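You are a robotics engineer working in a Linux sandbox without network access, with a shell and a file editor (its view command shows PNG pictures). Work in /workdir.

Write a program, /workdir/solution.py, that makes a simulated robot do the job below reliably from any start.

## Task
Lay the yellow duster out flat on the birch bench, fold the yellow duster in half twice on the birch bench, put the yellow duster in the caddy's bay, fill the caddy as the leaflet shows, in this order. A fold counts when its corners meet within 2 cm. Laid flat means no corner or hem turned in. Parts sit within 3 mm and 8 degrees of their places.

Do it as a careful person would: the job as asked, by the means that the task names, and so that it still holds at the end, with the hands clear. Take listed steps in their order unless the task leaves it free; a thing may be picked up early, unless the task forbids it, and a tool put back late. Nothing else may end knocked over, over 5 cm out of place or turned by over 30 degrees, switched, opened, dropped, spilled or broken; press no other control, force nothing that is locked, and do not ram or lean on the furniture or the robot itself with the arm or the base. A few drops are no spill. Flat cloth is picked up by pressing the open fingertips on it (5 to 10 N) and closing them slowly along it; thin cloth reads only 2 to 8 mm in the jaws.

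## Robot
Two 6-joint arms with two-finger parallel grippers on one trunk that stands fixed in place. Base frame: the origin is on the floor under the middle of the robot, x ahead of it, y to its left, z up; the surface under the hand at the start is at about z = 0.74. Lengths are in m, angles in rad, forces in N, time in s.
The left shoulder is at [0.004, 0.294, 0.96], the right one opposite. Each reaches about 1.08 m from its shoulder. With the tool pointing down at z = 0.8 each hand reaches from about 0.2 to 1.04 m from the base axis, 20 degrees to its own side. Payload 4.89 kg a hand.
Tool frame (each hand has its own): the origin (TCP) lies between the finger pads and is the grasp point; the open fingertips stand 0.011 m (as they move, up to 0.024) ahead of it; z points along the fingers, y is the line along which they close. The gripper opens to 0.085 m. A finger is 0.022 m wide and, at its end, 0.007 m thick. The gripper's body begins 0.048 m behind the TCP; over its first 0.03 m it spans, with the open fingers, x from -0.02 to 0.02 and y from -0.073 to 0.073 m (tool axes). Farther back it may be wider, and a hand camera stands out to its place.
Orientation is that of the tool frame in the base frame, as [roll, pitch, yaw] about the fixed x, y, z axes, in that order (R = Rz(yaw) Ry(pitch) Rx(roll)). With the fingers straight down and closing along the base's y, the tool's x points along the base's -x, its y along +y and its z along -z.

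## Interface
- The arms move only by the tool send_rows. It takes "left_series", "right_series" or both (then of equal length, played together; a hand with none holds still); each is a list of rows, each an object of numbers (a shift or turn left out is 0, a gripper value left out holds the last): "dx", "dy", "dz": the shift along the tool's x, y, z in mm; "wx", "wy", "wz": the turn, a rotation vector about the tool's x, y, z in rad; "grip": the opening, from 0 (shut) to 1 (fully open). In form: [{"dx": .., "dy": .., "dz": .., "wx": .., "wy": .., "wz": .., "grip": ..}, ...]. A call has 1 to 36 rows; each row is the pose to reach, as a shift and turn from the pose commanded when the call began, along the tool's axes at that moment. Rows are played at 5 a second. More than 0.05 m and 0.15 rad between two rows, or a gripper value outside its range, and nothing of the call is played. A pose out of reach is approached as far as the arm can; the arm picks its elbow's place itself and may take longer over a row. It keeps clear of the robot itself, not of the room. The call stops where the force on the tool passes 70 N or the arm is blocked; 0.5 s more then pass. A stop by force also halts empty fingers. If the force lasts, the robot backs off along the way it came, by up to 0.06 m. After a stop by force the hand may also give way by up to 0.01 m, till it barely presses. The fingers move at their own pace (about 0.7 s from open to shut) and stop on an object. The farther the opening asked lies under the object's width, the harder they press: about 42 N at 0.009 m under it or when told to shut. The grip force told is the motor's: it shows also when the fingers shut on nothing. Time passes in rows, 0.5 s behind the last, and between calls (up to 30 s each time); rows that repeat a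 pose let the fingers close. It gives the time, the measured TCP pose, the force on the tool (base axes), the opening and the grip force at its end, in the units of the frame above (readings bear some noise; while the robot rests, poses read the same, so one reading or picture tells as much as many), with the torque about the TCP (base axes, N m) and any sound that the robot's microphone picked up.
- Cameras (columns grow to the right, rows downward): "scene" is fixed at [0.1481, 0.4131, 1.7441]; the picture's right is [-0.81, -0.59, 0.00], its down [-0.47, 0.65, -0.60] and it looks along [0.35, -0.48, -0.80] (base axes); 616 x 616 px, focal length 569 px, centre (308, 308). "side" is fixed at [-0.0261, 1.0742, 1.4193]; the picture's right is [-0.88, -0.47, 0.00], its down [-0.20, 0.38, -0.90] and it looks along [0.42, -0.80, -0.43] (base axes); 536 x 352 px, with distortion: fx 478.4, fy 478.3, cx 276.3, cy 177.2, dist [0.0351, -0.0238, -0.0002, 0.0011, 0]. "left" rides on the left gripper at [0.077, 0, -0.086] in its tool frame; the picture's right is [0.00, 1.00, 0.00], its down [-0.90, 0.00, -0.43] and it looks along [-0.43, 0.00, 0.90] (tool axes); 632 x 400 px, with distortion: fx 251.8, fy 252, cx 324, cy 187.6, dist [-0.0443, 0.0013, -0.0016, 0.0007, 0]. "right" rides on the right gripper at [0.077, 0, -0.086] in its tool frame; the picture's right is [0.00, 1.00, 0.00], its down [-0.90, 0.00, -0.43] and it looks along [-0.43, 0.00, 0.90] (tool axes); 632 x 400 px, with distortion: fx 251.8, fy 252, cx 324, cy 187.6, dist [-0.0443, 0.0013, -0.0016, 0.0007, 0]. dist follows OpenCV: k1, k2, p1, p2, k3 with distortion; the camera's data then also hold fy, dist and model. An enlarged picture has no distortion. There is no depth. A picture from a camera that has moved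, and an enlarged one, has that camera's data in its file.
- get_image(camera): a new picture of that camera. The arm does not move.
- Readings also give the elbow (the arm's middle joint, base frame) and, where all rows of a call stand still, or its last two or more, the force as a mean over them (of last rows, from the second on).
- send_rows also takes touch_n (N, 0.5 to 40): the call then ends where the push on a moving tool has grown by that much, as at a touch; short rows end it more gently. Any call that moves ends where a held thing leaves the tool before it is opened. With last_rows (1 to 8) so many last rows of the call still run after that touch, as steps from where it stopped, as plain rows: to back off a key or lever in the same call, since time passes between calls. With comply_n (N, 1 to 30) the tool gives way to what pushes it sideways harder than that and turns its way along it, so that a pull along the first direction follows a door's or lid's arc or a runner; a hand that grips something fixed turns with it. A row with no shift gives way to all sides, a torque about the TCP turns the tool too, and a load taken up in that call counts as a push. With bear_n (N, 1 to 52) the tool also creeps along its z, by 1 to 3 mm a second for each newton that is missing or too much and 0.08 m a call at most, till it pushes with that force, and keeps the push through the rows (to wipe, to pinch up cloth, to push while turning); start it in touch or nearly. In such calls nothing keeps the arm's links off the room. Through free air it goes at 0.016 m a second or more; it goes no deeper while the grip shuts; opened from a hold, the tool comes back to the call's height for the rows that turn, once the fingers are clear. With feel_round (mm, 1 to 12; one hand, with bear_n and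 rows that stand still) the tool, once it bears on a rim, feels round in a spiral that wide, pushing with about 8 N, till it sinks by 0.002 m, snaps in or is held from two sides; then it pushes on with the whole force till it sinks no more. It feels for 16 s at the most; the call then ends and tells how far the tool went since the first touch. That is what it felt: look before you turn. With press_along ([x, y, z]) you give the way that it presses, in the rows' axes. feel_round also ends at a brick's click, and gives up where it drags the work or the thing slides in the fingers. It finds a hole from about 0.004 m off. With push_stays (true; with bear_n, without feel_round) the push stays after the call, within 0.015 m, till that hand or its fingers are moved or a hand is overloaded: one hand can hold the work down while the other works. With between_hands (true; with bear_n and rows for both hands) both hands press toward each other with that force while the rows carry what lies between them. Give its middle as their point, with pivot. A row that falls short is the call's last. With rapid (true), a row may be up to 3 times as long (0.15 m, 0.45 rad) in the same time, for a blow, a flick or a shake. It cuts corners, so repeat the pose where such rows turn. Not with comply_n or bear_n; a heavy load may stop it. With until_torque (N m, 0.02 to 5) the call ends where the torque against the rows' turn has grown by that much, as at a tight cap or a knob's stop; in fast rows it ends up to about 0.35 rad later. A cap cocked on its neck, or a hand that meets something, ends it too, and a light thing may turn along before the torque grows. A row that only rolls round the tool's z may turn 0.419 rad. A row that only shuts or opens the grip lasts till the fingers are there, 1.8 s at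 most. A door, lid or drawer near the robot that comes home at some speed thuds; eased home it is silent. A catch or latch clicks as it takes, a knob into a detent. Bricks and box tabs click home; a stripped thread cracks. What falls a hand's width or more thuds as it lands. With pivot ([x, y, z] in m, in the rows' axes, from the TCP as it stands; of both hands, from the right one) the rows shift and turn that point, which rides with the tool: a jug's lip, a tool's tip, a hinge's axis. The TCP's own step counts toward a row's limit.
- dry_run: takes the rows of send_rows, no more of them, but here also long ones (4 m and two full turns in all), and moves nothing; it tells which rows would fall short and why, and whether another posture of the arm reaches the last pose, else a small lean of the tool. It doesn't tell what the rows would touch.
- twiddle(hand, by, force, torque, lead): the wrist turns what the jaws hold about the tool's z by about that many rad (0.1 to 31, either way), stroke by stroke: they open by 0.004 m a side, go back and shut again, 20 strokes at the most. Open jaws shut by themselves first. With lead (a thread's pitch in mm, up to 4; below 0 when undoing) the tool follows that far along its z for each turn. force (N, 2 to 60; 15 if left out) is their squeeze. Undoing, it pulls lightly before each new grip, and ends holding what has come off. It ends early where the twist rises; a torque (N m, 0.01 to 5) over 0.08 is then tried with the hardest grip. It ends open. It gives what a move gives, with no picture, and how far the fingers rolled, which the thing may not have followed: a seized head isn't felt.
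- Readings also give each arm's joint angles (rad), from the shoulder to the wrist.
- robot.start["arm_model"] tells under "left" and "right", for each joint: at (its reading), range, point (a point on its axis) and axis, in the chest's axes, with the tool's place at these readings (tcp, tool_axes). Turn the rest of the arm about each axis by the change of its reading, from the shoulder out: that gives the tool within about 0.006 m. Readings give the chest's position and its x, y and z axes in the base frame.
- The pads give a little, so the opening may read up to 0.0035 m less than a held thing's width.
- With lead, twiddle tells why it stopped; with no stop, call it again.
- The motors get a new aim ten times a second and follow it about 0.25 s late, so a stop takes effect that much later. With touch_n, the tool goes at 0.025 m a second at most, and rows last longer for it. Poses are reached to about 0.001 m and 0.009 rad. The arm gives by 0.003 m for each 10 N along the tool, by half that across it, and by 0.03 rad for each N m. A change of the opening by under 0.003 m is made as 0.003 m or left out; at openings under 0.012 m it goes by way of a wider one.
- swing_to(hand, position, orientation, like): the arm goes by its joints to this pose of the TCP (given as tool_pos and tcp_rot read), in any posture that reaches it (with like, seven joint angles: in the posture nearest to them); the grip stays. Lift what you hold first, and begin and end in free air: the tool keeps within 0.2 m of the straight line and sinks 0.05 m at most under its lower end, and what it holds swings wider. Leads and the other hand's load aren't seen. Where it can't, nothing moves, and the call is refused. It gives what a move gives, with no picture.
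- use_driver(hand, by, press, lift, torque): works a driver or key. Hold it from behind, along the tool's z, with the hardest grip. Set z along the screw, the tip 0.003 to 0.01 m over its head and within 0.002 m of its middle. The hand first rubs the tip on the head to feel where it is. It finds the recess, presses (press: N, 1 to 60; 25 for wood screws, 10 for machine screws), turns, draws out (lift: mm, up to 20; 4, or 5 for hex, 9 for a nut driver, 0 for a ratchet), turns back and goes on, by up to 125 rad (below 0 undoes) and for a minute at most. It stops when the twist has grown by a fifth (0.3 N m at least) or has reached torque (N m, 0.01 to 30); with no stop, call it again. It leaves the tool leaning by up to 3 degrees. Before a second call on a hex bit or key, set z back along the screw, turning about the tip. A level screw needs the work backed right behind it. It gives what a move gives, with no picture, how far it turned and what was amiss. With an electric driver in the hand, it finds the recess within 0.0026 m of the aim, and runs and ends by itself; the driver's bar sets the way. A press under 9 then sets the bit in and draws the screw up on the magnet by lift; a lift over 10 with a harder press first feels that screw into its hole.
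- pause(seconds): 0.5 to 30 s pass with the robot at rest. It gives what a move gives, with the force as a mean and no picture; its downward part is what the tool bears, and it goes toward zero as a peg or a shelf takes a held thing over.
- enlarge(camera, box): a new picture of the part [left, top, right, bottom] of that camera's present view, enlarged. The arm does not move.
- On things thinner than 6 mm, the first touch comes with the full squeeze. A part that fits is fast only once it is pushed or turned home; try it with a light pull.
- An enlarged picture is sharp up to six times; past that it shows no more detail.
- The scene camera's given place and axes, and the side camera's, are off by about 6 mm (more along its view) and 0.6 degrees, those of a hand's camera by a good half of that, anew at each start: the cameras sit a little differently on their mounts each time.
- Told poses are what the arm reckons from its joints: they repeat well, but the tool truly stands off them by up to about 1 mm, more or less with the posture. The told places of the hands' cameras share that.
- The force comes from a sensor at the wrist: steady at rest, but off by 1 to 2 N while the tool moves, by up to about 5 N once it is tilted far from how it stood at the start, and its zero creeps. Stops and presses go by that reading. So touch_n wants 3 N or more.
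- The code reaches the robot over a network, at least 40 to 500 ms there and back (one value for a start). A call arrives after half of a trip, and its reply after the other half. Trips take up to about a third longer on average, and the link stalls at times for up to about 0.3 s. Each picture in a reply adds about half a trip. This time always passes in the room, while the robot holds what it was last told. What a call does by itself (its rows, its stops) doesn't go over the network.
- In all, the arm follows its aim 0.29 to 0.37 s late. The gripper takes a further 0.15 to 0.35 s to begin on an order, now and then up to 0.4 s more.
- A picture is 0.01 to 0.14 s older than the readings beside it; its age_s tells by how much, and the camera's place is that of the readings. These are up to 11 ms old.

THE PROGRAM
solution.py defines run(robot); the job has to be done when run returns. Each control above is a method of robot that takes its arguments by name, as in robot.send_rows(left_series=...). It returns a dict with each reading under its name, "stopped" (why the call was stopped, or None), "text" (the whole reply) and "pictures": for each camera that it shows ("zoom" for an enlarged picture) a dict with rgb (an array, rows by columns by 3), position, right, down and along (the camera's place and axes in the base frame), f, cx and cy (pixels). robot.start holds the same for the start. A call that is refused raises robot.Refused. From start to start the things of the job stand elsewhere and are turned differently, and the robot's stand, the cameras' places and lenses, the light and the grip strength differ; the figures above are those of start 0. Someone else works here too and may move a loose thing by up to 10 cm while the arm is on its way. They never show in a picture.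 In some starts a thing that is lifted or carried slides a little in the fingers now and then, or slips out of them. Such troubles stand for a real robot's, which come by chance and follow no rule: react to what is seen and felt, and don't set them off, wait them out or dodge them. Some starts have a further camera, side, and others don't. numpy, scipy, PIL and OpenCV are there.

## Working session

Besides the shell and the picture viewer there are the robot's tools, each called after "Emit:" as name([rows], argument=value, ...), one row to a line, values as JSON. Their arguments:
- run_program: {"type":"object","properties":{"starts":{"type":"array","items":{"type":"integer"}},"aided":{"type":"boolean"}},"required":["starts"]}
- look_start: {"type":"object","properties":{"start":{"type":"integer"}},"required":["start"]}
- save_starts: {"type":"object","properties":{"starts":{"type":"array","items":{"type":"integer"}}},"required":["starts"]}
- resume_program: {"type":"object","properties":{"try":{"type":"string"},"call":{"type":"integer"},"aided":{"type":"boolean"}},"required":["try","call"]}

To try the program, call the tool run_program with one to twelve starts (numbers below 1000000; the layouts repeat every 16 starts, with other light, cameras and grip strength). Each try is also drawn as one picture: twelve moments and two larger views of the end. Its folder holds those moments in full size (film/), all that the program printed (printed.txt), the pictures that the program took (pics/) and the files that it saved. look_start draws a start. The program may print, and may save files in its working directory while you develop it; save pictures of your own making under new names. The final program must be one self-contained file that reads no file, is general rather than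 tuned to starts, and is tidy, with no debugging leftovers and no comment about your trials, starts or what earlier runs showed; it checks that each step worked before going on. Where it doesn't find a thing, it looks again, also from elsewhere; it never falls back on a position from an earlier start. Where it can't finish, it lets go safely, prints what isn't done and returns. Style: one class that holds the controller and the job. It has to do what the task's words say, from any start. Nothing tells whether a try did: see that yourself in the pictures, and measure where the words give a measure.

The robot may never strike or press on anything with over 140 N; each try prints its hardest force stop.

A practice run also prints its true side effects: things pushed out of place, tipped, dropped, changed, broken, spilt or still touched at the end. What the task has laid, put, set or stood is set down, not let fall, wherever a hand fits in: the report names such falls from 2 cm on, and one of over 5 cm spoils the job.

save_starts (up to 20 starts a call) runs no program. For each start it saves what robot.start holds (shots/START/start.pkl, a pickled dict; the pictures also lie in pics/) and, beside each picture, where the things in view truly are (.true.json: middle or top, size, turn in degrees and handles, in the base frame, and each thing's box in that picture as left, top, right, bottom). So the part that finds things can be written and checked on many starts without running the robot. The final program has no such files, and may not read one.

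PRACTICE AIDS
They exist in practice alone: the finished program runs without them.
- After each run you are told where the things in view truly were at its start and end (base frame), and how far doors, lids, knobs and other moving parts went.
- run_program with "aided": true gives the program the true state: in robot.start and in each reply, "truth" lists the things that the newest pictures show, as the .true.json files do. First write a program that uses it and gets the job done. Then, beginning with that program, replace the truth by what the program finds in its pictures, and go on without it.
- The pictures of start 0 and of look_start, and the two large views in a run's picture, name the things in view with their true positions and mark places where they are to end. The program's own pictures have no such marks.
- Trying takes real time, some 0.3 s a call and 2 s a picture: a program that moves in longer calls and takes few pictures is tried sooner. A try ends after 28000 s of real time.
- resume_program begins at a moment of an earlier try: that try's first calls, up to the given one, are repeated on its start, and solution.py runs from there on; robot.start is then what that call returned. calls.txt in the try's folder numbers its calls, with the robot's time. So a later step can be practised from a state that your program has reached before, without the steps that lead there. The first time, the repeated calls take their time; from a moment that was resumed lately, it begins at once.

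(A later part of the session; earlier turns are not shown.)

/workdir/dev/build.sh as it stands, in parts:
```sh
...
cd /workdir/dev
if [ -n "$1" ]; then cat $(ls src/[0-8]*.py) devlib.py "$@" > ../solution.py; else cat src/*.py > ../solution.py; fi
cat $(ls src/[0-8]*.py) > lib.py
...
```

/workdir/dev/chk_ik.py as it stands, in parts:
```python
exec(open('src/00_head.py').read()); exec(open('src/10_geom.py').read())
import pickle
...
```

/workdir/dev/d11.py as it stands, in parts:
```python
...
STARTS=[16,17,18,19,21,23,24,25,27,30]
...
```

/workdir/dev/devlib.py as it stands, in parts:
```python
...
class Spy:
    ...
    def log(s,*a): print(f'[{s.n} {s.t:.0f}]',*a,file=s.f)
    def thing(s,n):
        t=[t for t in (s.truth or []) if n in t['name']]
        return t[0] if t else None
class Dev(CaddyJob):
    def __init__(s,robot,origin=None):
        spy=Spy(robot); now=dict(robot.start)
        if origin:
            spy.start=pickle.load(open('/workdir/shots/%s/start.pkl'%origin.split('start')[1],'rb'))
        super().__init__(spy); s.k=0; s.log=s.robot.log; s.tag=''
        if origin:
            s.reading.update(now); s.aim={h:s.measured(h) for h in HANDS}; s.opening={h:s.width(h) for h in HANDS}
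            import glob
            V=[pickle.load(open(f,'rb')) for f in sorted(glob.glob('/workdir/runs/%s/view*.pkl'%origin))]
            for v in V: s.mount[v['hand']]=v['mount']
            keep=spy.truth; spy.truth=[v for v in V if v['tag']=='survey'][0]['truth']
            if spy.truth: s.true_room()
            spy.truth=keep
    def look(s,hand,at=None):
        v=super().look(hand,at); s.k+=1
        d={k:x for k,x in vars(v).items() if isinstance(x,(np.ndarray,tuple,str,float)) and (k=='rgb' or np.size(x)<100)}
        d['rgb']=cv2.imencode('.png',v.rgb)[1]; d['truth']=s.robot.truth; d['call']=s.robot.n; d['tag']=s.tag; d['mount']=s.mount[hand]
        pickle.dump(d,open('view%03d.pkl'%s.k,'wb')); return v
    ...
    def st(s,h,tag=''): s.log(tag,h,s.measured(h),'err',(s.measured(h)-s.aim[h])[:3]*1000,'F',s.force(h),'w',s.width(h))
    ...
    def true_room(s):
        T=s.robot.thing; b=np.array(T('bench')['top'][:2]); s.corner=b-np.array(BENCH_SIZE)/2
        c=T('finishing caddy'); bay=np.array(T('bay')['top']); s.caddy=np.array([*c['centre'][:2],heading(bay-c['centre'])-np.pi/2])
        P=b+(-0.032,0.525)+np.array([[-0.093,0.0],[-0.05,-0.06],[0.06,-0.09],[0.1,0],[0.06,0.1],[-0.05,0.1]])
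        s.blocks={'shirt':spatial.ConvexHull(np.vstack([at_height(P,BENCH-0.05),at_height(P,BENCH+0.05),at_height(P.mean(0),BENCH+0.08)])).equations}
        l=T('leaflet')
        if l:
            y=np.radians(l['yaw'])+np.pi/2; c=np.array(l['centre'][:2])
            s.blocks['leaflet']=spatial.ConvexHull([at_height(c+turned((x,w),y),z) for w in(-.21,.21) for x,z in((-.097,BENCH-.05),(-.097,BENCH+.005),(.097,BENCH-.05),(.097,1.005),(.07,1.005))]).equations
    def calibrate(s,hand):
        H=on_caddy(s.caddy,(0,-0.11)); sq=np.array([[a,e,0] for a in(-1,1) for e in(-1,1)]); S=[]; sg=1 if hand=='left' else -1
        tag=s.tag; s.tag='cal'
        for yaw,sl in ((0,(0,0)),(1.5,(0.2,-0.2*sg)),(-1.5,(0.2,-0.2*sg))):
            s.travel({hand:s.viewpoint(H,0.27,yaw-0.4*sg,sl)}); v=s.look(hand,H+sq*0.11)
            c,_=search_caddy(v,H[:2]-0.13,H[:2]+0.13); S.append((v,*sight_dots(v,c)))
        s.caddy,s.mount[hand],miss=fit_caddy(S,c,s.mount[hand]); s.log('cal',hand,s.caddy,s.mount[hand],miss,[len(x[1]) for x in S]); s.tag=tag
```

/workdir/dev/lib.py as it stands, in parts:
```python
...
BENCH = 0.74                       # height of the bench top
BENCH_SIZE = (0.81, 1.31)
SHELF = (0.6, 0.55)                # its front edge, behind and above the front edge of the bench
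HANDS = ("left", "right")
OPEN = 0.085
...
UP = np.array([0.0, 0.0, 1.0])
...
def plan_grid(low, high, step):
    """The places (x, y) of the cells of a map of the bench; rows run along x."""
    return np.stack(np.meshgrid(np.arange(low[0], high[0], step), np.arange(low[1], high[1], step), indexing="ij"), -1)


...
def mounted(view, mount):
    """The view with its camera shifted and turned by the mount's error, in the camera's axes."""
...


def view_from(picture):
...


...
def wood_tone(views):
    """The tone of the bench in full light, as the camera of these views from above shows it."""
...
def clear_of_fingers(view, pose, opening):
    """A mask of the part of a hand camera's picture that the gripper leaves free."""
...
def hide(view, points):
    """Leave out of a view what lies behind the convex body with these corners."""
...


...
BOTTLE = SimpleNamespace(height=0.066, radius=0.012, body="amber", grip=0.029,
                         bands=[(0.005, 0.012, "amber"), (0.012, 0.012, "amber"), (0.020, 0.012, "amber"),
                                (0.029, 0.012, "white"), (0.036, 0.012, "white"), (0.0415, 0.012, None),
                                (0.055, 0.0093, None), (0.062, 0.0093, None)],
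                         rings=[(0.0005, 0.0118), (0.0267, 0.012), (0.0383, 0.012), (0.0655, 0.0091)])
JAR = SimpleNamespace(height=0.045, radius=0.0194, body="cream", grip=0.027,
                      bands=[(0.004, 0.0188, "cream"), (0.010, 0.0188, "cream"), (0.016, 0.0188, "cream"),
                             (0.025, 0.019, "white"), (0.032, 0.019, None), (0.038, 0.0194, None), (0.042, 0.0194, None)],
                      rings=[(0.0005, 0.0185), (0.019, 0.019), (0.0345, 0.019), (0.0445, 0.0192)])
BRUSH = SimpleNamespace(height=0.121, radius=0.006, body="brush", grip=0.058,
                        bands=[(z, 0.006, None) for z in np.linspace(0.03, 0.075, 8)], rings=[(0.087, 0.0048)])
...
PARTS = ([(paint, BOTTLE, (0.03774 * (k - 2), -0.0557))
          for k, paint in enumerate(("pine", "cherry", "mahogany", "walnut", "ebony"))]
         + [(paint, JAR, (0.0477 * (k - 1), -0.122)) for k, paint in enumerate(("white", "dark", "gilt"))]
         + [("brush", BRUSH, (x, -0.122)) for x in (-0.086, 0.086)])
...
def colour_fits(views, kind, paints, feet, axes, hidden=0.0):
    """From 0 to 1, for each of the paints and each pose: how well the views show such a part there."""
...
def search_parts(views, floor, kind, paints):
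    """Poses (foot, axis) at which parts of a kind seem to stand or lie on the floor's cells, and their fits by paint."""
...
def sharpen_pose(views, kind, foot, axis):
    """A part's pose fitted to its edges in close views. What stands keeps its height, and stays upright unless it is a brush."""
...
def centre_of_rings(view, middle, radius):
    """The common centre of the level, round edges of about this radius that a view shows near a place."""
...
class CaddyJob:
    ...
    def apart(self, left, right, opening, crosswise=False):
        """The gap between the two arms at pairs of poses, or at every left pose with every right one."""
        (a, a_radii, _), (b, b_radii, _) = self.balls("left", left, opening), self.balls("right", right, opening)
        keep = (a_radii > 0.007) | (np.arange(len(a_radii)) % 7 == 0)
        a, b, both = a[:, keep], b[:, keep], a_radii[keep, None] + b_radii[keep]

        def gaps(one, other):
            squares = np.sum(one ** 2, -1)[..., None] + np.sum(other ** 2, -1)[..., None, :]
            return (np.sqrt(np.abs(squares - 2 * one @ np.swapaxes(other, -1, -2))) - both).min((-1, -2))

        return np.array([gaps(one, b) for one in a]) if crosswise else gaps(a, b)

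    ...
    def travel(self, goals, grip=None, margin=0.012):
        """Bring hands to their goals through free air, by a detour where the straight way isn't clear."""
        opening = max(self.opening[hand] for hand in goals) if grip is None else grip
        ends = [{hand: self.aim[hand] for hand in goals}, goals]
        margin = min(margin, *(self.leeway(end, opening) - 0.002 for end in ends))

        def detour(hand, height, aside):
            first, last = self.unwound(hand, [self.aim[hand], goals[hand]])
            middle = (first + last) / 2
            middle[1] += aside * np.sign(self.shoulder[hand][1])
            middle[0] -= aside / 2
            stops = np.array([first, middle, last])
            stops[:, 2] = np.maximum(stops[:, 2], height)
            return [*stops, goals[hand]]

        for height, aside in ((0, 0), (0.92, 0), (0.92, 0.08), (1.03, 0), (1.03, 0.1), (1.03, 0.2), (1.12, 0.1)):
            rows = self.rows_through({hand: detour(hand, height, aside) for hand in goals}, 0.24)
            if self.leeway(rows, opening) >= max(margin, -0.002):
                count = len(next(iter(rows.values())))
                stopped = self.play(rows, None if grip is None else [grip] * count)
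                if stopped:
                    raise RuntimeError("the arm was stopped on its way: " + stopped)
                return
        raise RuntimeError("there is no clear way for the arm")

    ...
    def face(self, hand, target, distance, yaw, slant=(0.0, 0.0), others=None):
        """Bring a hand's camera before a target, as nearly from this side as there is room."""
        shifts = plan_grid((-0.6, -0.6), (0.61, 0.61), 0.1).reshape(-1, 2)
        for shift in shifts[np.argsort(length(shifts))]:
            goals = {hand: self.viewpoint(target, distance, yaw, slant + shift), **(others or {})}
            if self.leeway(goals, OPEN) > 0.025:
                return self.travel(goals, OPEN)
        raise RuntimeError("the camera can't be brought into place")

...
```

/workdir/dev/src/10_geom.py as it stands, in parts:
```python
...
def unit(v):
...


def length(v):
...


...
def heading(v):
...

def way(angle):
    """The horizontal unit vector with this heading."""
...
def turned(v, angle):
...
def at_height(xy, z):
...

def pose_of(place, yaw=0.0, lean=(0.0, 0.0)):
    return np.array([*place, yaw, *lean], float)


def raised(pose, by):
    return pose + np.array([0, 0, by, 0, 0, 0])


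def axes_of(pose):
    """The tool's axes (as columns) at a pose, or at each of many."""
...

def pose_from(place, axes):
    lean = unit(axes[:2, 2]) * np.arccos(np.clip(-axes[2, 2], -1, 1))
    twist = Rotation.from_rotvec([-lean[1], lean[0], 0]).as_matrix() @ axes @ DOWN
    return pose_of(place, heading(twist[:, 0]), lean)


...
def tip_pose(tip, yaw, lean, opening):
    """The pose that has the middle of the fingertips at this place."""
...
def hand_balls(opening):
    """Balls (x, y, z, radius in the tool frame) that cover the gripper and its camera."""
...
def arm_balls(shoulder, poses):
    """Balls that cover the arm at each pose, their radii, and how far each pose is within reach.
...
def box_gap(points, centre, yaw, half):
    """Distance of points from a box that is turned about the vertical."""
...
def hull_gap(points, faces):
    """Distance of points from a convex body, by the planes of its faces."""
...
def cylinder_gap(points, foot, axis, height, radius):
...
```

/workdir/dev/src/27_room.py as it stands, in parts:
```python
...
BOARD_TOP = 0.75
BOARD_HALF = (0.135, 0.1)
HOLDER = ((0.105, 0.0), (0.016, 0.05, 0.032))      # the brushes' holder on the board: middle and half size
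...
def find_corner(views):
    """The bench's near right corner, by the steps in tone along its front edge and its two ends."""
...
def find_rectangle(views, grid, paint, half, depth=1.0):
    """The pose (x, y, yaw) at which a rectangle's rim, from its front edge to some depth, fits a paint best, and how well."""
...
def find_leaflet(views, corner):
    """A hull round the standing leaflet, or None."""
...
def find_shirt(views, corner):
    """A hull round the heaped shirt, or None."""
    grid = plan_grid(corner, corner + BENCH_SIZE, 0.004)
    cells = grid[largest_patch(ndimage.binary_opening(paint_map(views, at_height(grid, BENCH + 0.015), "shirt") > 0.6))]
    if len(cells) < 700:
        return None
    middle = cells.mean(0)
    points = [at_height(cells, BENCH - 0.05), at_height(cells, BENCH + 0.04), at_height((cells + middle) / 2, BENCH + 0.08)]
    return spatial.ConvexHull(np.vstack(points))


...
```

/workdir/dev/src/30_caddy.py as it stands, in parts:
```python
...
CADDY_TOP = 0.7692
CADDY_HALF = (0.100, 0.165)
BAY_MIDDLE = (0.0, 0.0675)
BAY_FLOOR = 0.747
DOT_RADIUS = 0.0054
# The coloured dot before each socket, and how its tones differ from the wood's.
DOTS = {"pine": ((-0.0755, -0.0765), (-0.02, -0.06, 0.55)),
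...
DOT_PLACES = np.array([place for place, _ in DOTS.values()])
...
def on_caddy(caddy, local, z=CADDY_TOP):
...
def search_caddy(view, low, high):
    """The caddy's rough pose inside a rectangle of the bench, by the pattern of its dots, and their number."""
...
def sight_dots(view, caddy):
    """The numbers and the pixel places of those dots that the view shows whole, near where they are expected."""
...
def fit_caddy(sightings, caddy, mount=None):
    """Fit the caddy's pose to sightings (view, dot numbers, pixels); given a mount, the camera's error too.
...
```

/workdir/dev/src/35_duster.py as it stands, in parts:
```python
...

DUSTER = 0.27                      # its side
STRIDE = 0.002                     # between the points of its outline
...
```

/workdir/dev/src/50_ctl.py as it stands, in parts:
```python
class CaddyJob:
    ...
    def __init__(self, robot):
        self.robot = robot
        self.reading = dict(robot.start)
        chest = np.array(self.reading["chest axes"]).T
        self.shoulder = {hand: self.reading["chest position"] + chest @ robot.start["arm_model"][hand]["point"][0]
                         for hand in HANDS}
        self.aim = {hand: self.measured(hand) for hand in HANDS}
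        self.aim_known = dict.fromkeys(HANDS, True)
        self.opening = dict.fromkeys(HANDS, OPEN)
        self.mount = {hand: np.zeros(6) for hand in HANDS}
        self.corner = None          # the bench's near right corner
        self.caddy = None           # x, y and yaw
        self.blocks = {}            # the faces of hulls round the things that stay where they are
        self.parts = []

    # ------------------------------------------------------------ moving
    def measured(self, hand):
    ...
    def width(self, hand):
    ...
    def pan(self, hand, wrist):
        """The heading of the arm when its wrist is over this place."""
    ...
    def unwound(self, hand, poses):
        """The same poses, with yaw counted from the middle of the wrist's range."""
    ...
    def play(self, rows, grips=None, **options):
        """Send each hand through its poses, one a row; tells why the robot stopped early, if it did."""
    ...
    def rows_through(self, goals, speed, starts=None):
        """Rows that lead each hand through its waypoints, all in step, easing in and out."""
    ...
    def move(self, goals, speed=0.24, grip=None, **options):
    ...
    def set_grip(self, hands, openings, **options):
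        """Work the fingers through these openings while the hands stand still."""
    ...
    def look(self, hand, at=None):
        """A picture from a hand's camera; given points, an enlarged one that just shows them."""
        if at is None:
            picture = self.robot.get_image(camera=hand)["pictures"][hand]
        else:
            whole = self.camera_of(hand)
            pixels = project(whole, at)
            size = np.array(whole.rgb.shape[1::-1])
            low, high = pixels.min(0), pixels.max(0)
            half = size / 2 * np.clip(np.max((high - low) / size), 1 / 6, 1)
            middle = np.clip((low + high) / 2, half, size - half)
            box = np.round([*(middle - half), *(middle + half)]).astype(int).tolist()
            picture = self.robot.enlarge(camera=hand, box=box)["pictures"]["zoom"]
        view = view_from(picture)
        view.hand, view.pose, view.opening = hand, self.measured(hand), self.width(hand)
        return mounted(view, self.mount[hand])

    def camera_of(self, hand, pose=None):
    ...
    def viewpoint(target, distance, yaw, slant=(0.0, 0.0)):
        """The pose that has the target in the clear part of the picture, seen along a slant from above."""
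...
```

View /workdir/start0/pics/000_scene.png

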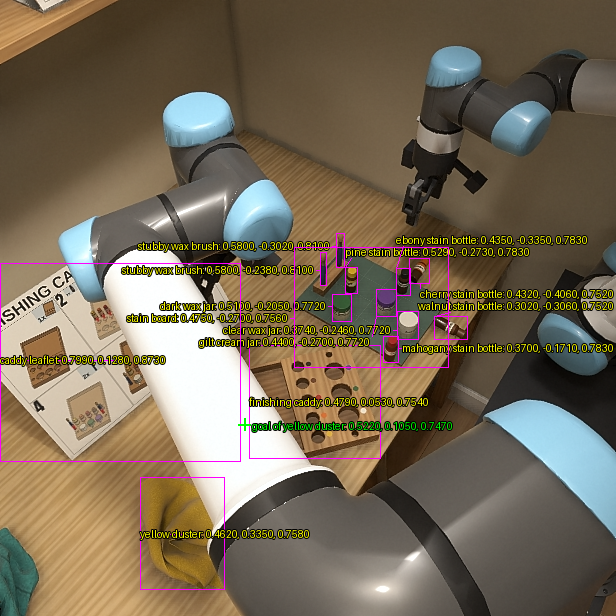

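```bash
cd /workdir/dev && python3 - <<'E'
import re
def sub(f,a,b):
    s=open('src/'+f).read(); assert a in s,(f,a); open('src/'+f,'w').write(s.replace(a,b))
sub('35_duster.py','DUSTER = 0.27 ','DUSTER = 0.28 ')
sub('27_room.py','''    middle = cells.mean(0)
    points = [at_height(cells, BENCH - 0.05), at_height(cells, BENCH + 0.04), at_height((cells + middle) / 2, BENCH + 0.08)]
''','''    rim = cells[np.argmax(cells @ way(np.arange(12) * np.pi / 6).T, 0)]
    points = [at_height(rim, BENCH - 0.05), at_height(rim, BENCH + 0.04), at_height((rim + rim.mean(0)) / 2, BENCH + 0.08)]
''')
sub('10_geom.py','''def pose_of(place''','''def box_round(middle, half):
    """The corners of an upright box."""
    return middle + np.array(list(itertools.product((-1, 1), repeat=3))) * half


def pose_of(place''')
sub('10_geom.py','''def raised(pose, by):
    return pose + np.array([0, 0, by, 0, 0, 0])
''','''def raised(pose, by, along=UP):
    return pose + np.concatenate([by * along, np.zeros(3)])
''')
sub('10_geom.py','''def pose_from(place, axes):
    lean = unit(axes[:2, 2]) * np.arccos(np.clip(-axes[2, 2], -1, 1))
''','''def lean_along(direction):
    return unit(direction[:2]) * np.arccos(np.clip(-direction[2], -1, 1))


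def pose_from(place, axes):
    lean = lean_along(axes[:, 2])
''')
sub('50_ctl.py','''        self.corner = None          # the bench's near right corner
        self.caddy = None           # x, y and yaw
        self.blocks = {}            # the faces of hulls round the things that stay where they are
        self.parts = []
''','''        self.wood = dict.fromkeys(HANDS)
        self.corner = None          # the bench's near right corner
        self.caddy = None           # x, y and yaw
        self.board = None           # x, y and yaw
        self.blocks = {}            # hulls round the things that stay where they are
        self.parts = [SimpleNamespace(paint=paint, kind=kind, socket=np.array(socket), foot=None, axis=UP, seated=False)
                      for paint, kind, socket in PARTS]
        self.load = None            # the part in the right hand, with its foot and axis in the tool frame
''')
sub('50_ctl.py','''        view = view_from(picture)
        view.hand, view.pose, view.opening = hand, self.measured(hand), self.width(hand)
        return mounted(view, self.mount[hand])
''','''        view = mounted(view_from(picture), self.mount[hand])
        view.wood, view.clear = self.wood[hand], clear_of_fingers(view, self.measured(hand), self.width(hand))
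        return view
''')
E
cat > src/55_room.py <<'E'

    # ------------------------------------------------------------ keeping clear

    def balls(self, hand, poses, opening):
        """Centres and radii of balls that cover a hand, its load and its arm at each pose, and the reserve of reach."""
        poses, own = np.atleast_2d(poses), hand_balls(opening)
        if self.load and hand == "right":
            kind = self.load.part.kind
            heights = np.arange(0.6 * kind.radius, kind.height, 0.008)[:, None]
            own = np.vstack([own, at_height(own[:0], 0) if not len(heights) else
                             np.hstack([self.load.foot + heights * self.load.axis, 0 * heights + kind.radius])])
        centres, radii, within = arm_balls(self.shoulder[hand], poses)
        placed = poses[:, None, :3] + own[:, :3] @ axes_of(poses).transpose(0, 2, 1)
        return np.concatenate([placed, centres], 1), np.concatenate([own[:, 3], radii]), within

    def room_gap(self, points, but=None):
        """How far points are from the walls, the shelf and the things on the bench, but for one part or the caddy."""
        x, y, z = np.moveaxis(points - at_height(self.corner, BENCH), -1, 0)
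        gaps = [y, BENCH_SIZE[0] - x, np.maximum(SHELF[0] - x, SHELF[1] - z)]
        gaps += [hull_gap(points, hull.equations) for hull in self.blocks.values()]
        if self.caddy is not None and but is not self.caddy:
            gaps.append(box_gap(points, at_height(self.caddy, BENCH), self.caddy[2], [*CADDY_HALF, CADDY_TOP - BENCH]))
        if self.board is not None:
            gaps.append(box_gap(points, at_height(self.board, BENCH), self.board[2], [*BOARD_HALF, BOARD_TOP - BENCH]))
            gaps.append(box_gap(points, on_caddy(self.board, HOLDER[0], BOARD_TOP), self.board[2], HOLDER[1]))
        gaps += [cylinder_gap(points, part.foot, part.axis, part.kind.height, max(part.kind.radius, 0.009))
                 for part in self.parts if part.foot is not None and part is not but]
        return np.min(gaps, 0)

    def gaps(self, hand, poses, opening, but=None):
        """For each pose and each ball of the hand and arm, its gap to the room; below zero where out of reach."""
        centres, radii, within = self.balls(hand, poses, opening)
        gaps = self.room_gap(centres, but)
        gaps = np.where(radii > 0.01, np.minimum(gaps, centres[..., 2] - BENCH), gaps) - radii
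        return np.where(within[:, None] > 0, gaps, within[:, None] - 0.1)

    def clearance(self, hand, poses, opening, but=None):
        return self.gaps(hand, poses, opening, but).min(1)

    def apart(self, left, right, opening, crosswise=False):
        """The gap between the two arms at pairs of poses, or at every left pose with every right one."""
        (a, a_radii, _), (b, b_radii, _) = self.balls("left", left, opening), self.balls("right", right, opening)
        in_a, in_b = ((radii > 0.007) | (np.arange(len(radii)) % 7 == 0) for radii in (a_radii, b_radii))
        a, b, both = a[:, in_a], b[:, in_b], a_radii[in_a, None] + b_radii[in_b]

        def gaps(one, other):
            squares = np.sum(one ** 2, -1)[..., None] + np.sum(other ** 2, -1)[..., None, :]
            return (np.sqrt(np.abs(squares - 2 * one @ np.swapaxes(other, -1, -2))) - both).min((-1, -2))

        return np.array([gaps(one, b) for one in a]) if crosswise else gaps(a, b)

    def leeway(self, rows, opening, but=None):
        """For each row, the least gap to the room and between the arms; a hand without rows stands still."""
        left, right = (rows.get(hand, self.aim[hand]) for hand in HANDS)
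        return np.min([self.apart(left, right, opening),
                       *(self.clearance(hand, poses, opening, but) for hand, poses in rows.items())], 0)

    def legs_to(self, goals, opening, margin=0.014):
        """The stops (up, across, down) of the lowest clear way from where the hands are to their goals."""
        ends = {hand: self.unwound(hand, [self.aim[hand], goal]) for hand, goal in goals.items()}
        lowest = min(poses[:, 2].min() for poses in ends.values())
        at_ends = self.leeway(ends, opening) - 0.002
        detours = itertools.product([0, *np.arange(lowest + 0.02, 1.0, 0.02), 1.03, 1.12], (0, 0.08, 0.2))
        for height, aside in sorted(detours, key=lambda detour: max(detour[0], lowest) + 2 * detour[1]):
            stops = {}
            for hand, (first, last) in ends.items():
                middle = raised((first + last) / 2, aside, np.array([-0.5, np.sign(self.shoulder[hand][1]), 0]))
                stops[hand] = np.array([first, middle, last, last])
                stops[hand][:3, 2] = np.maximum(stops[hand][:3, 2], height)
            rows = self.rows_through(stops, 0.06)
            run = np.cumsum(np.max([length(np.diff(poses[:, :4], axis=0, prepend=poses[:1, :4]) * (1, 1, 1, 0.05))
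                                    for poses in rows.values()], 0))
            needed = np.minimum(margin, np.minimum(at_ends[0] + 0.08 * run, at_ends[1] + 0.08 * (run[-1] - run)))
            if np.all(self.leeway(rows, opening) >= needed):
                return [{hand: poses[leg] for hand, poses in stops.items()} for leg in ([0], [1, 2], [3])]
        raise RuntimeError("there is no clear way for the arm")

    def travel(self, goals, grip=None):
        """Bring hands to their goals through free air, by a detour where the straight way isn't clear."""
        rows, starts = {hand: [] for hand in goals}, self.aim
        for leg in self.legs_to(goals, max(self.opening[hand] for hand in goals) if grip is None else grip):
            for hand, poses in self.rows_through(leg, 0.24, starts).items():
                rows[hand] += [*poses, poses[-1]]
            starts = {hand: poses[-1] for hand, poses in leg.items()}
        stopped = self.play(rows, None if grip is None else [grip] * len(rows[hand]))
        if stopped or any(length(self.measured(hand)[:3] - goal[:3]) > 0.01 for hand, goal in goals.items()):
            raise RuntimeError(f"the arm didn't get to its goal: {stopped or 'out of reach'}")

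    def parked(self, hand):
        return pose_of((0.38, 0.36 * np.sign(self.shoulder[hand][1]), 1.04))

    def face(self, hand, target, distance, slant=(0.0, 0.0), yaw=0.0):
        """Bring a hand's camera before a target, as nearly from this side as there is room; the other hand gives way."""
        other = HANDS[hand == "left"]
        if length(self.aim[other][:3] - self.parked(other)[:3]) > 0.02:
            self.travel({other: self.parked(other)})
        shifts = plan_grid((-0.6, -0.6), (0.61, 0.61), 0.1).reshape(-1, 2)
        for shift in shifts[np.argsort(length(shifts))]:
            goal = {hand: self.viewpoint(target, distance, yaw, slant + shift)}
            if self.leeway(goal, OPEN).min() > 0.025:
                return self.travel(goal, None if self.load else OPEN)
        raise RuntimeError("the camera can't be brought into place")

    def look_round(self, hand, target, half, distance, slants):
        """Enlarged views of a box round the target, along each of these slants."""
        views = []
        for slant in slants:
            self.face(hand, target, distance, np.array(slant))
            views.append(self.look(hand, box_round(target, half)))
        return views

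    # ------------------------------------------------------------ the survey

    def survey(self):
        """Look over the bench from high up, and find the things on it and the errors of the hands' cameras."""
        views = {hand: [] for hand in HANDS}
        for x, sides, slant in ((0.46, (0.5, -0.36), 0.0), (0.76, (0.42, -0.2), 0.4)):
            self.move({hand: self.viewpoint(at_height((x, y), BENCH), 0.55, 0, (slant, 0)) for hand, y in zip(HANDS, sides)})
            for hand in HANDS:
                views[hand].append(self.look(hand))
        self.move({"left": self.viewpoint(at_height((0.5, 0.06), BENCH), 0.52, 0), "right": self.parked("right")})
        views["left"].append(self.look("left"))
        for hand in HANDS:
            self.wood[hand] = wood_tone(views[hand])
            for view in views[hand]:
                view.wood = self.wood[hand]
        views = views["left"] + views["right"]
        self.corner = find_corner(views)
        hulls = {"leaflet": find_leaflet(views, self.corner), "shirt": find_shirt(views, self.corner)}
        self.blocks = {name: hull for name, hull in hulls.items() if hull}
        self.find_caddy("left")
        for hand in HANDS:
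            self.calibrate(hand)

    def find_caddy(self, hand):
        """Search the bench for the caddy, beginning where it was last seen."""
        places = [self.corner + (0.22, y) for y in (0.68, 0.45, 0.9)]
        for near in places if self.caddy is None else [self.caddy[:2], *places]:
            for slant in ((0, 0), (0.2, -0.3)):
                view, = self.look_round(hand, at_height(near, CADDY_TOP), (0.22, 0.24, 0), 0.48, [slant])
                caddy, count = search_caddy(view, near - 0.26, near + 0.26)
                if count > 3.5:
                    return self.put_caddy(caddy)
        raise RuntimeError("the caddy isn't to be seen")

    def put_caddy(self, caddy):
        """Note the caddy's pose, and with it those of the parts in it."""
        self.caddy = caddy
        for part in self.parts:
            if part.seated:
                part.foot, part.axis = on_caddy(caddy, part.socket, SOCKET_FLOOR), UP

    def sight_caddy(self, view):
        """The view with the numbers and pixel places of the caddy's dots in it, or None if it shows too few."""
        caddy = self.caddy
        for _ in range(2):
            numbers, pixels = sight_dots(view, caddy)
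            if len(numbers) >= 3:
                caddy, _, miss = fit_caddy([(view, numbers, pixels)], caddy)
                if miss < 0.0006:
                    self.put_caddy(caddy)
                    return view, numbers, pixels
            middle = on_caddy(self.caddy, DOT_PLACES.mean(0))[:2]
            caddy = search_caddy(view, middle - 0.17, middle + 0.17)[0]
        return None

    def calibrate(self, hand):
        """Find how the hand's camera sits on its mount, from views of the caddy's dots with the hand turned."""
        side = np.sign(self.shoulder[hand][1])
        for _ in range(3):
            sightings = []
            for yaw, slant in ((0, (0, 0)), (1.5, (0.2, -0.2 * side)), (-1.5, (0.2, -0.2 * side))):
                middle = on_caddy(self.caddy, DOT_PLACES.mean(0))
                self.face(hand, middle, 0.27, np.array(slant), yaw - 0.4 * side)
                sightings.append(self.sight_caddy(self.look(hand, box_round(middle, (0.11, 0.11, 0)))))
            if all(sightings):
                caddy, mount, miss = fit_caddy(sightings, self.caddy, self.mount[hand])
                self.log('cal', hand, caddy, mount, miss, [len(s[1]) for s in sightings])
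                if miss < 0.0005:
                    self.mount[hand] = mount
                    return self.put_caddy(caddy)
            self.find_caddy(hand)
        raise RuntimeError("the caddy can't be measured")
E
python3 - <<'E'
def sub(f,a,b):
    s=open('/workdir/dev/src/'+f).read(); assert a in s,(f,a); open('/workdir/dev/src/'+f,'w').write(s.replace(a,b))
sub('55_room.py','''            own = np.vstack([own, at_height(own[:0], 0) if not len(heights) else
                             np.hstack([self.load.foot + heights * self.load.axis, 0 * heights + kind.radius])])
''','''            own = np.vstack([own, np.hstack([self.load.foot + heights * self.load.axis, 0 * heights + kind.radius])])
''')
sub('30_caddy.py','''BAY_FLOOR = 0.747
''','''BAY_FLOOR = 0.747
SOCKET_FLOOR = 0.747
''')
E
cat > src/70_fill.py <<'E'

    # ------------------------------------------------------------ finding the parts

    def floor(self, places, reach=0.008):
        """These places, each at the height of what a part would rest on there."""
        flat, heights = at_height(places, 0), BENCH
        for pose, half, top in ((self.board, BOARD_HALF, BOARD_TOP), (self.caddy, CADDY_HALF, CADDY_TOP)):
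            if pose is not None:
                heights = np.where(box_gap(flat, at_height(pose, 0), pose[2], [*half, 1]) < reach, top, heights)
        return at_height(places, heights)

    def spot_parts(self, views, parts, low, high):
        """Give those of the parts their poses that the views show in a rectangle of the bench; returns the rest."""
        cells = self.floor(plan_grid(np.maximum(low, self.corner), high, 0.003).reshape(-1, 2))
        hulls = [hull.points for hull in self.blocks.values()]
        hulls += [box_round(part.foot + UP * part.kind.height / 2, (part.kind.radius, part.kind.radius, part.kind.height / 2))
                  for part in self.parts if part.seated]
        for view, points in itertools.product(views, hulls):
            hide(view, points)
        for hull in self.blocks.values():
            cells = cells[hull_gap(cells, hull.equations) > 0.012]
        offers, rest, taken = [], list(parts), []
        for kind in (BOTTLE, JAR, BRUSH):
            alike = [part for part in parts if part.kind is kind]
            for foot, axis, fits in search_parts(views, cells, kind, [part.paint for part in alike]) if alike else []:
                offers += [(fit, part, foot, axis) for fit, part in zip(fits, alike) if fit > 0.5]
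        for fit, part, foot, axis in sorted(offers, key=lambda offer: -offer[0]):
            spine = foot + np.linspace(0.2, 0.8, 7)[:, None] * part.kind.height * axis
            if any(part is other for other in rest) and all(
                    cylinder_gap(spine, other.foot, other.axis, other.kind.height, other.kind.radius).min() > 0.003 for other in taken):
                part.foot, part.axis, part.fit = foot, axis, fit
                rest = [other for other in rest if other is not part]
                taken.append(part)
        return rest

    def find_parts(self, wanted=None):
        """Look for the board and for the parts that aren't in their sockets; farther afield till the wanted one is found."""
        missing = [part for part in self.parts if not part.seated]
        for number, offset in enumerate(((0.2, 0.3), (0.2, 0.62), (0.42, 0.25), (0.2, 0.9))):
            near = self.corner + offset
            slants = turned(np.array([(0.25, -0.3), (-0.2, -0.3), (0.05, 0.15)]), -0.8 * number) + (0.1 * number, 0)
            views = self.look_round("right", at_height(near, BENCH + 0.02), (0.23, 0.27, 0), 0.52, slants)
            if number == 0:
                grid = at_height(plan_grid(near - 0.25, near + 0.3, 0.003), BOARD_TOP)
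                board, fit = find_rectangle(views, grid, "board", BOARD_HALF)
                self.board = board if fit > 0.4 else self.board
                for part in missing:
                    part.foot = None
            missing = self.spot_parts(views, missing, near - 0.26, near + 0.28)
            self.parts_log(number)
            if not any(part is wanted for part in missing):
                return True
        return False

    def inspect(self, part):
        """Measure a part's pose from close by; tells whether it is still where it was seen."""
        kind, middle = part.kind, part.foot + part.axis * part.kind.height / 2
        upright = part.axis[2] > 0.9 and kind is not BRUSH
        views = self.look_round("right", middle, (0.06, 0.06, 0.01), 0.28, ((0.3, -0.3), (-0.3, -0.3)))
        if self.spot_parts(views, [part], middle[:2] - 0.02, middle[:2] + 0.02):
            return False
        part.foot, part.axis = sharpen_pose(views, kind, part.foot, part.axis)
        if length(part.foot + part.axis * kind.height / 2 - middle) > 0.012 or upright != (part.axis[2] == 1):
            return False
        if upright:
            top = part.foot + UP * kind.height
            view, = self.look_round("right", top, (0.04, 0.04, 0), 0.19, [(0, 0)])
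            if colour_fits([view], kind, [part.paint], part.foot[None], UP[None])[0, 0] < 0.4:
                return False
            top = sharpen_pose([view], kind, part.foot, UP)[0] + UP * kind.height
            part.foot = centre_of_rings(view, top, kind.rings[-1][1]) - UP * kind.height
        elif abs(part.axis[2]) < 0.15:
            middle = part.foot + part.axis * kind.height / 2
            middle[2] = self.floor(middle, 0)[2] + kind.radius
            part.axis = at_height(unit(part.axis[:2]), 0)
            part.foot = middle - part.axis * kind.height / 2
        return True

    # ------------------------------------------------------------ handling the parts

    def crowding(self, poses, opening, but=None):
        """For poses that the right hand comes down to, a cost that grows as it gets near things; infinite if it touches."""
        gaps = np.min([self.gaps("right", raised(poses, rise), opening, but) for rise in (0, 0.015, 0.035)], 0)
        return np.where(gaps.min(1) > 0, np.exp(-gaps / 0.004).sum(1), np.inf)

    def grasps(self, part, leans=(0.0,)):
        """The poses and openings at which the hand can take a part, the best first.

        What stands is taken along its axis; what lies is taken with the hand leaning toward its top by one of the leans.
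        """
        kind, choices = part.kind, []
        if part.axis[2] > 0.9:
            for yaw, higher in itertools.product(np.arange(24) * np.pi / 12, (0, 0.006)):
                tip = part.foot + (kind.grip + higher * (kind is not BRUSH)) * part.axis
                choices.append((tip_pose(tip, yaw, lean_along(-part.axis), 2 * kind.radius), 100 * higher))
        else:
            toward, pitch = unit(part.axis[:2]), np.arcsin(part.axis[2])
            for lean, shift, turn, depth in itertools.product(leans, (-0.003, -0.009, 0.003), (0, np.pi), (0.012, 0.004)):
                lean, spot = lean - pitch, part.foot + (kind.grip + shift) * part.axis
                lowest = self.floor(spot, -0.01)[2] + 0.002 + 0.011 * abs(np.sin(lean))
                tip = spot - min(depth, (spot[2] - lowest) / np.cos(lean)) * at_height(np.sin(lean) * toward, np.cos(lean))
                choices.append((tip_pose(tip, heading(toward) + turn, -lean * toward, 2 * kind.radius),
                                3 * abs(lean + pitch - leans[0]) + 50 * abs(shift + 0.003) - 100 * depth))
        poses, costs = map(np.array, zip(*choices))
        poses = self.unwound("right", poses)
        costs = costs + 0.1 * np.abs(poses[:, 3] - self.pan("right", poses))
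        spares = (0.016, 0.009)
        costs = np.array([costs + self.crowding(poses, 2 * kind.radius + spare, part) + 0.02 / spare for spare in spares])
        order = zip(*np.unravel_index(np.argsort(costs, axis=None), costs.shape))
        return [(poses[k], 2 * kind.radius + spares[n]) for n, k in order if costs[n, k] < np.inf]

    @staticmethod
    def load_of(part, pose):
        """How a part sits in a hand that shuts on it at this pose."""
        axes = axes_of(pose)
        return SimpleNamespace(part=part, foot=(part.foot - pose[:3]) @ axes * (1, 0, 1), axis=unit(part.axis @ axes * (1, 0, 1)),
                               taken=pose, back=part.axis if part.axis[2] > 0.9 else UP)

    def placings(self, load, feet, yaws, upright=True):
        """The poses that have a load's foot at each of these places, with each of these yaws, upright or lying."""
        lean = np.arctan2(-load.axis[0], -load.axis[2])
        lean = lean if upright else lean - np.sign(lean) * np.pi / 2
        poses = np.array([pose_of(foot, yaw, lean * way(yaw)) for foot in feet for yaw in yaws])
        poses[:, :3] -= axes_of(poses) @ load.foot
        return self.unwound("right", poses)

    def free_placing(self, load, upright):
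        """The pose that stands a load on a free spot of the bench, or lays it there ready to be stood up; or None."""
        part, kind = load.part, load.part.kind
        spots = at_height(plan_grid(self.corner + 0.08, self.corner + (0.5, 1.0), 0.03).reshape(-1, 2), BENCH + 0.005)
        spots = spots[self.room_gap(spots, part) > (0.04 if upright else kind.height + 0.02)]
        spots = spots[np.argsort(length(spots - load.taken[:3]))[:60]] + UP * (kind.radius * (not upright) - 0.005)
        poses = self.placings(load, spots, np.arange(12) * np.pi / 6, upright)
        costs = (self.crowding(poses, 2 * kind.radius + 0.016, part) + 10 * length(poses[:, :2] - load.taken[:2])
                 + 0.5 * np.abs(poses[:, 3] - load.taken[3]))
        if not upright:
            tops = axes_of(poses) @ load.axis
            nexts = [tip_pose(pose[:3] - 0.008 * UP, heading(top), -0.85 * top[:2], 2 * kind.radius) for pose, top in zip(poses, tops)]
            costs += self.crowding(self.unwound("right", nexts), 2 * kind.radius + 0.016, part) - 2 * tops[:, 0]
        return poses[np.argmin(costs)] if costs.min() < np.inf else None

    def holds_load(self):
        return self.load is not None and abs(self.width("right") - 2 * self.load.part.kind.radius + 0.001) < 0.004

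    def lower(self, pose, speed):
        """Bring the right hand gently to a pose; tells whether it touched something."""
        self.aim["right"] = self.measured("right")
        return bool(self.move({"right": pose}, speed, touch_n=5))

    def take(self, part, pose, opening):
        """Come down on a part, grip it and lift it off."""
        load, kind = self.load_of(part, pose), part.kind
        rise = (kind.height - kind.grip if part.axis[2] > 0.9 else 2 * kind.radius + kind.height * part.axis[2]) + 0.012
        self.travel({"right": raised(pose, rise, load.back)}, opening)
        touched = self.lower(pose, 0.025)
        self.st("right", "down")
        if not touched:
            self.set_grip(["right"], [max(2 * kind.radius - 0.01, 0)] * 3)
            self.st("right", "gripped")
            self.load, part.foot = load, None
        if not self.holds_load():
            self.release(opening, rise, load.back)
            raise RuntimeError("the hand missed a part")
        self.move({"right": raised(pose, 0.04 if kind is BRUSH else 0.012, load.back)}, 0.06)

    def release(self, opening, rise, back=UP):
        self.set_grip(["right"], [opening] * 2)
        self.load = None
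        self.move({"right": raised(self.aim["right"], rise, back)}, 0.1)

    def set_down(self, pose, back=UP, rise=0.015):
        """Carry the load to a pose, lower it till it touches and let it go."""
        load, kind = self.load, self.load.part.kind
        self.travel({"right": raised(pose, rise, back)})
        self.lower(raised(pose, -0.006, back), 0.012)
        self.st("right", "set down")
        pose = self.measured("right")
        axis = axes_of(pose) @ load.axis
        load.part.foot, load.part.axis = pose[:3] + axes_of(pose) @ load.foot, UP if axis[2] > 0.98 else axis
        self.release(2 * kind.radius + 0.012, kind.height - kind.grip + 0.02, back)

    def turn_up(self, part):
        """Stand a lying part on the bench; where the hand can't lean far enough for that, lay it somewhere better."""
        for leans, upright in (((0.85, 0.7, 1.0, 1.1, 0.6), True), ((0.0, 0.3, -0.3, 0.55, -0.55), False)):
            for pose, opening in self.grasps(part, leans)[:12:2]:
                goal = self.free_placing(self.load_of(part, pose), upright)
                if goal is not None:
                    self.log("turn up", upright, pose, goal)
                    self.take(part, pose, opening)
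                    return self.set_down(goal)
        raise RuntimeError("a part lies where the hand can't take it")

    def socket_pose(self, load):
        """The best pose that has a load in its socket, or None."""
        part, turns = load.part, np.arange(24) * np.pi / 12
        poses = self.placings(load, [on_caddy(self.caddy, part.socket, SOCKET_FLOOR)], self.caddy[2] + turns)
        held, self.load = self.load, None
        costs = (self.crowding(poses, 2 * part.kind.radius + 0.012, part) + np.abs(np.sin(turns))
                 + 0.3 * np.abs(poses[:, 3] - self.pan("right", poses)))
        self.load = held
        return poses[np.argmin(costs)] if costs.min() < np.inf else None

    def insert(self, part):
        """Take a part and put it in its socket."""
        leans = (0.85, 0.7, 1.0, 0.6)
        grasp = next((grasp for grasp in self.grasps(part, leans) if self.socket_pose(self.load_of(part, grasp[0])) is not None), None)
        if grasp is None:
            raise RuntimeError("there is no room for the hand at a part or its socket")
        self.take(part, *grasp)
        depth = CADDY_TOP - SOCKET_FLOOR
        for rise in (0.02, 0.02, 0.07, 0.02, 0.12, 0.02):
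            goal = self.socket_pose(self.load)
            self.travel({"right": raised(goal, depth + rise)})
            sighting = self.sight_caddy(self.look("right", on_caddy(self.caddy, DOT_PLACES * 1.1 + (0, 0.01))))
            self.log("hover", rise, sighting and sighting[1], self.caddy)
            if sighting and rise < 0.05 and length((self.socket_pose(self.load) - goal)[:3]) < 0.008:
                break
        else:
            raise RuntimeError("the socket isn't to be seen")
        goal = self.socket_pose(self.load)
        self.aim["right"] = self.measured("right")
        self.move({"right": raised(goal, depth + 0.006)}, 0.05)
        self.st("right", "over")
        self.lower(raised(goal, -0.005), 0.012)
        self.st("right", "in %s" % ((self.measured("right") - goal)[:3] * 1000))
        if self.measured("right")[2] > goal[2] + 0.004:
            self.set_grip(["right"], [self.opening["right"]] * 5, bear_n=10, feel_round=4, press_along=(-UP @ axes_of(goal)).tolist())
            self.st("right", "felt %s" % ((self.measured("right") - goal)[:3] * 1000))
        if self.measured("right")[2] > goal[2] + depth / 2 or not self.holds_load():
            self.move({"right": raised(goal, depth + 0.02)}, 0.05)
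            raise RuntimeError("a part doesn't go into its socket")
        self.release(2 * part.kind.radius + 0.01, part.kind.height - part.kind.grip + 0.02)
        part.seated = True
        self.put_caddy(self.caddy)

    def put_back(self):
        """Leave the right hand empty and clear of things, with its load back where it came from."""
        self.move({"right": raised(self.aim["right"], 0.015)}, 0.05)
        if self.holds_load():
            self.set_down(self.load.taken, self.load.back, 0.04)
        self.load = None

    def seat(self, part):
        """Get a part into its socket, from wherever and however it is; tells whether that worked."""
        for _ in range(9):
            try:
                if part.foot is None and not self.find_parts(part):
                    return False
                found = self.inspect(part)
                self.part_log(part, found)
                if not found:
                    part.foot = None
                elif part.axis[2] < 0.9 and part.kind is not BRUSH:
                    self.turn_up(part)
                else:
                    self.insert(part)
                    return True
            except RuntimeError as trouble:
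                self.log("TROUBLE", trouble)
                self.put_back()
                part.foot = None
        return False
E
python3 - <<'E'
s=open('/workdir/dev/devlib.py').read()
s=s[:s.index('    def calibrate(s,hand)')]
s=s.replace("v=super().look(hand,at); s.k+=1","v=super().look(hand,at); s.k+=1; v.hand,v.pose,v.opening=hand,s.measured(hand),s.width(hand)")
s=s.replace("(k=='rgb' or np.size(x)<100)}","(k=='rgb' or np.size(x)<100)}; d['state']=dict(corner=s.corner,caddy=s.caddy,board=s.board,blocks={k:h.points for k,h in s.blocks.items()},wood=s.wood,mounts=s.mount,parts=[(p.foot,p.axis,p.seated) for p in s.parts])")
a=s.index("            V=[pickle.load"); b=s.index("    def look(")
s=s[:a]+'''            V=[pickle.load(open(f,'rb')) for f in sorted(glob.glob('/workdir/runs/%s/view*.pkl'%origin))]
            s.restore([v for v in V if v['call']<=call][-1]['state'])
    def restore(s,S):
        s.corner,s.caddy,s.board,s.wood,s.mount=S['corner'],S['caddy'],S['board'],S['wood'],S['mounts']
        s.blocks={k:spatial.ConvexHull(p) for k,p in S['blocks'].items()}
        for p,q in zip(s.parts,S['parts']): p.foot,p.axis,p.seated=q
'''+s[b:]
s=s.replace("def __init__(s,robot,origin=None):","def __init__(s,robot,origin=None,call=0):").replace("spy.start=pickle.load(open('/workdir/shots/%s/start.pkl'%origin.split('start')[1],'rb'))","spy.start=pickle.load(open('/workdir/runs/%s/start.pkl'%origin,'rb'))\n        else: pickle.dump(dict(robot.start),open('start.pkl','wb'))")
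s=s.replace(")).equations}","))}").replace("(.07,1.005))]).equations","(.07,1.005))])")
s+='''    def true_part(s,p):
        n={'white':'clear'}.get(p.paint,p.paint); T=[t for t in (s.robot.truth or []) if n in t['name'] and t['name'].split()[-1] in('bottle','jar','brush')]
        if not T: return None
        return T[0] if p.foot is None else min(T,key=lambda t:length(np.array(t['centre'])-p.foot))
    def ptext(s,p):
        if p.foot is None: return p.paint[:4]+' NONE'
        t=s.true_part(p); e=(p.foot+p.axis*p.kind.height/2-t['centre'])*1000 if t else np.zeros(3)
        return '%s %.2f e%.1f,%.1f,%.1f t%.0f/%s'%(p.paint[:4],getattr(p,'fit',0),*e,np.degrees(np.arccos(p.axis[2])),t and t['tilt'])
    def parts_log(s,n): s.log('parts',n,s.board,' | '.join(s.ptext(p) for p in s.parts if not p.seated))
    def part_log(s,p,f): s.log('inspect',f,s.ptext(p),p.foot)
'''
open('/workdir/dev/devlib.py','w').write(s)
E
cat > e8.py <<'E'
def run(robot):
    j=Dev(robot)
    try:
        j.tag='survey'; j.survey(); j.log('room',j.corner,j.caddy,list(j.blocks))
        for p in j.parts:
            j.tag=p.paint; ok=j.seat(p); j.log('SEAT',p.paint,ok)
        j.look_round('right',on_caddy(j.caddy,(0,-0.09)),(0.13,0.13,0.03),0.36,[(0.2,0),(-0.1,0.25)])
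        j.log('end',' | '.join(j.ptext(p) for p in j.parts))
    except Exception as e:
        import traceback; j.log('ERR',traceback.format_exc())
E
./build.sh e8.py; cat > t6.py <<'E'
from d11 import *
exec(open('devlib.py').read())
class R:
    Refused=Exception
    def __init__(s,k): s.start=pickle.load(open(f'/workdir/shots/{k%16}/start.pkl','rb'))
for k in STARTS:
    V=load(k); S=[v for v in V if v.tag=='survey']; j=Dev(R(k)); j.corner=c=find_corner(S); P=[v for v in V if v.tag=='parts']
    j.blocks={n:h for n,h in dict(leaflet=find_leaflet(S,c),shirt=find_shirt(S,c)).items() if h}
    near=c+(.22,.68); j.caddy,cnt=search_caddy(S[-1],near-.26,near+.26); t=thing(S[-1],'finishing caddy')
    near=c+(.2,.3); j.board,f=find_rectangle(P,at_height(plan_grid(near-.25,near+.3,.003),BOARD_TOP),'board',BOARD_HALF)
    j.robot.truth=P[-1].truth; t0=time.time(); rest=j.spot_parts(P,j.parts,near-.26,near+.28); t1=time.time()
    j.aim['left']=j.parked('left'); out=[]
    for p in j.parts:
        if p.foot is None: out.append('NONE'); continue
        if p.axis[2]>.9: G=j.grasps(p); out.append('S%d%s'%(len(G),'' if j.socket_pose(j.load_of(p,G[0][0])) is not None else '!') if G else 'S0!!')
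        else:
            if abs(p.axis[2])<.15:
                m=p.foot+p.axis*p.kind.height/2; m[2]=j.floor(m,0)[2]+p.kind.radius; p.axis=at_height(unit(p.axis[:2]),0); p.foot=m-p.axis*p.kind.height/2
            j.log=lambda *a:out.append('L%s %.2f/%.2f d%.2f'%(a[1],length(a[2][4:]),length(a[3][4:]),length((a[2]-a[3])[:2]))); j.take=lambda *a:0; j.set_down=lambda g:0
            try: j.turn_up(p)
            except RuntimeError: out.append('L!!')
        p.seated=True; j.put_caddy(j.caddy)
    print(k,round(cnt,1),((j.caddy[:2]-t['centre'][:2])*1000).round(),list(j.blocks),round(t1-t0,1),round(time.time()-t1,1),out)
E
python3 t6.py
```

```text
built 1603 lines 15:21:25
16 7.0 [-1. -8.] ['leaflet', 'shirt'] 1.8 1.8 ['S44', 'LFalse 0.00/0.00 d0.08', 'S92', 'LFalse 0.30/0.30 d0.19', 'S88', 'S88', 'S88', 'S92', 'S92', 'S92']
17 6.9 [-3. -3.] ['leaflet', 'shirt'] 1.9 2.6 ['LTrue 0.85/0.72 d0.34', 'S92', 'S92', 'LTrue 0.70/0.87 d0.07', 'S88', 'LFalse 0.00/0.00 d0.01', 'S92', 'S68', 'S92', 'S92']
18 7.1 [-3. -0.] ['leaflet', 'shirt'] 1.9 4.0 ['LFalse 0.00/0.00 d0.19', 'LFalse 0.00/0.00 d0.16', 'S92', 'LTrue 0.85/0.72 d0.04', 'S92', 'S92', 'S88', 'S64', 'S92', 'S92']
19 6.5 [-1.  2.] ['leaflet', 'shirt'] 2.0 3.9 ['S92', 'LFalse 0.00/0.00 d0.55', 'S88', 'LFalse 0.13/0.30 d0.56', 'LFalse 0.00/0.00 d0.46', 'LFalse 0.00/0.00 d0.07', 'LFalse 0.00/0.00 d0.04', 'S92', 'S92', 'S92']
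21 7.2 [3. 2.] ['leaflet', 'shirt'] 1.7 4.5 ['LFalse 0.14/0.30 d0.20', 'S92', 'LTrue 0.85/0.72 d0.12', 'S56', 'S88', 'LFalse 0.00/0.00 d0.18', 'LFalse 0.00/0.00 d0.06', 'S88', 'S92', 'S92']
23 6.1 [-1. -5.] ['leaflet', 'shirt'] 1.7 2.1 ['S72', 'LTrue 0.44/0.97 d0.19', 'S68', 'LFalse 0.00/0.00 d0.10', 'S92', 'S92', 'S88', 'LTrue 0.44/0.97 d0.22', 'S92', 'S92']
24 7.0 [ 2. -0.] ['leaflet', 'shirt'] 1.7 1.7 ['LFalse 0.00/0.00 d0.09', 'S72', 'S88', 'S92', 'S80', 'LFalse 0.00/0.00 d0.06', 'S88', 'S92', 'S92', 'S92']
25 6.6 [-0. -0.] ['leaflet', 'shirt'] 1.7 2.0 ['S92', 'S92', 'LTrue 0.70/0.87 d0.03', 'LFalse 0.00/0.00 d0.21', 'S92', 'LFalse 0.20/0.00 d0.21', 'S52', 'S92', 'S92', 'S92']
27 6.8 [-1.  2.] ['leaflet', 'shirt'] 1.7 1.3 ['S64', 'S52', 'LTrue 0.70/0.87 d0.28', 'S88', 'S92', 'S56', 'LFalse 0.30/0.30 d0.22', 'S92', 'S92', 'S88']
30 6.3 [5. 3.] ['leaflet', 'shirt'] 1.7 1.4 ['S86', 'S92', 'S88', 'S92', 'S72', 'LFalse 0.00/0.00 d0.05', 'S92', 'LTrue 0.70/0.87 d0.02', 'S88', 'S92']
```

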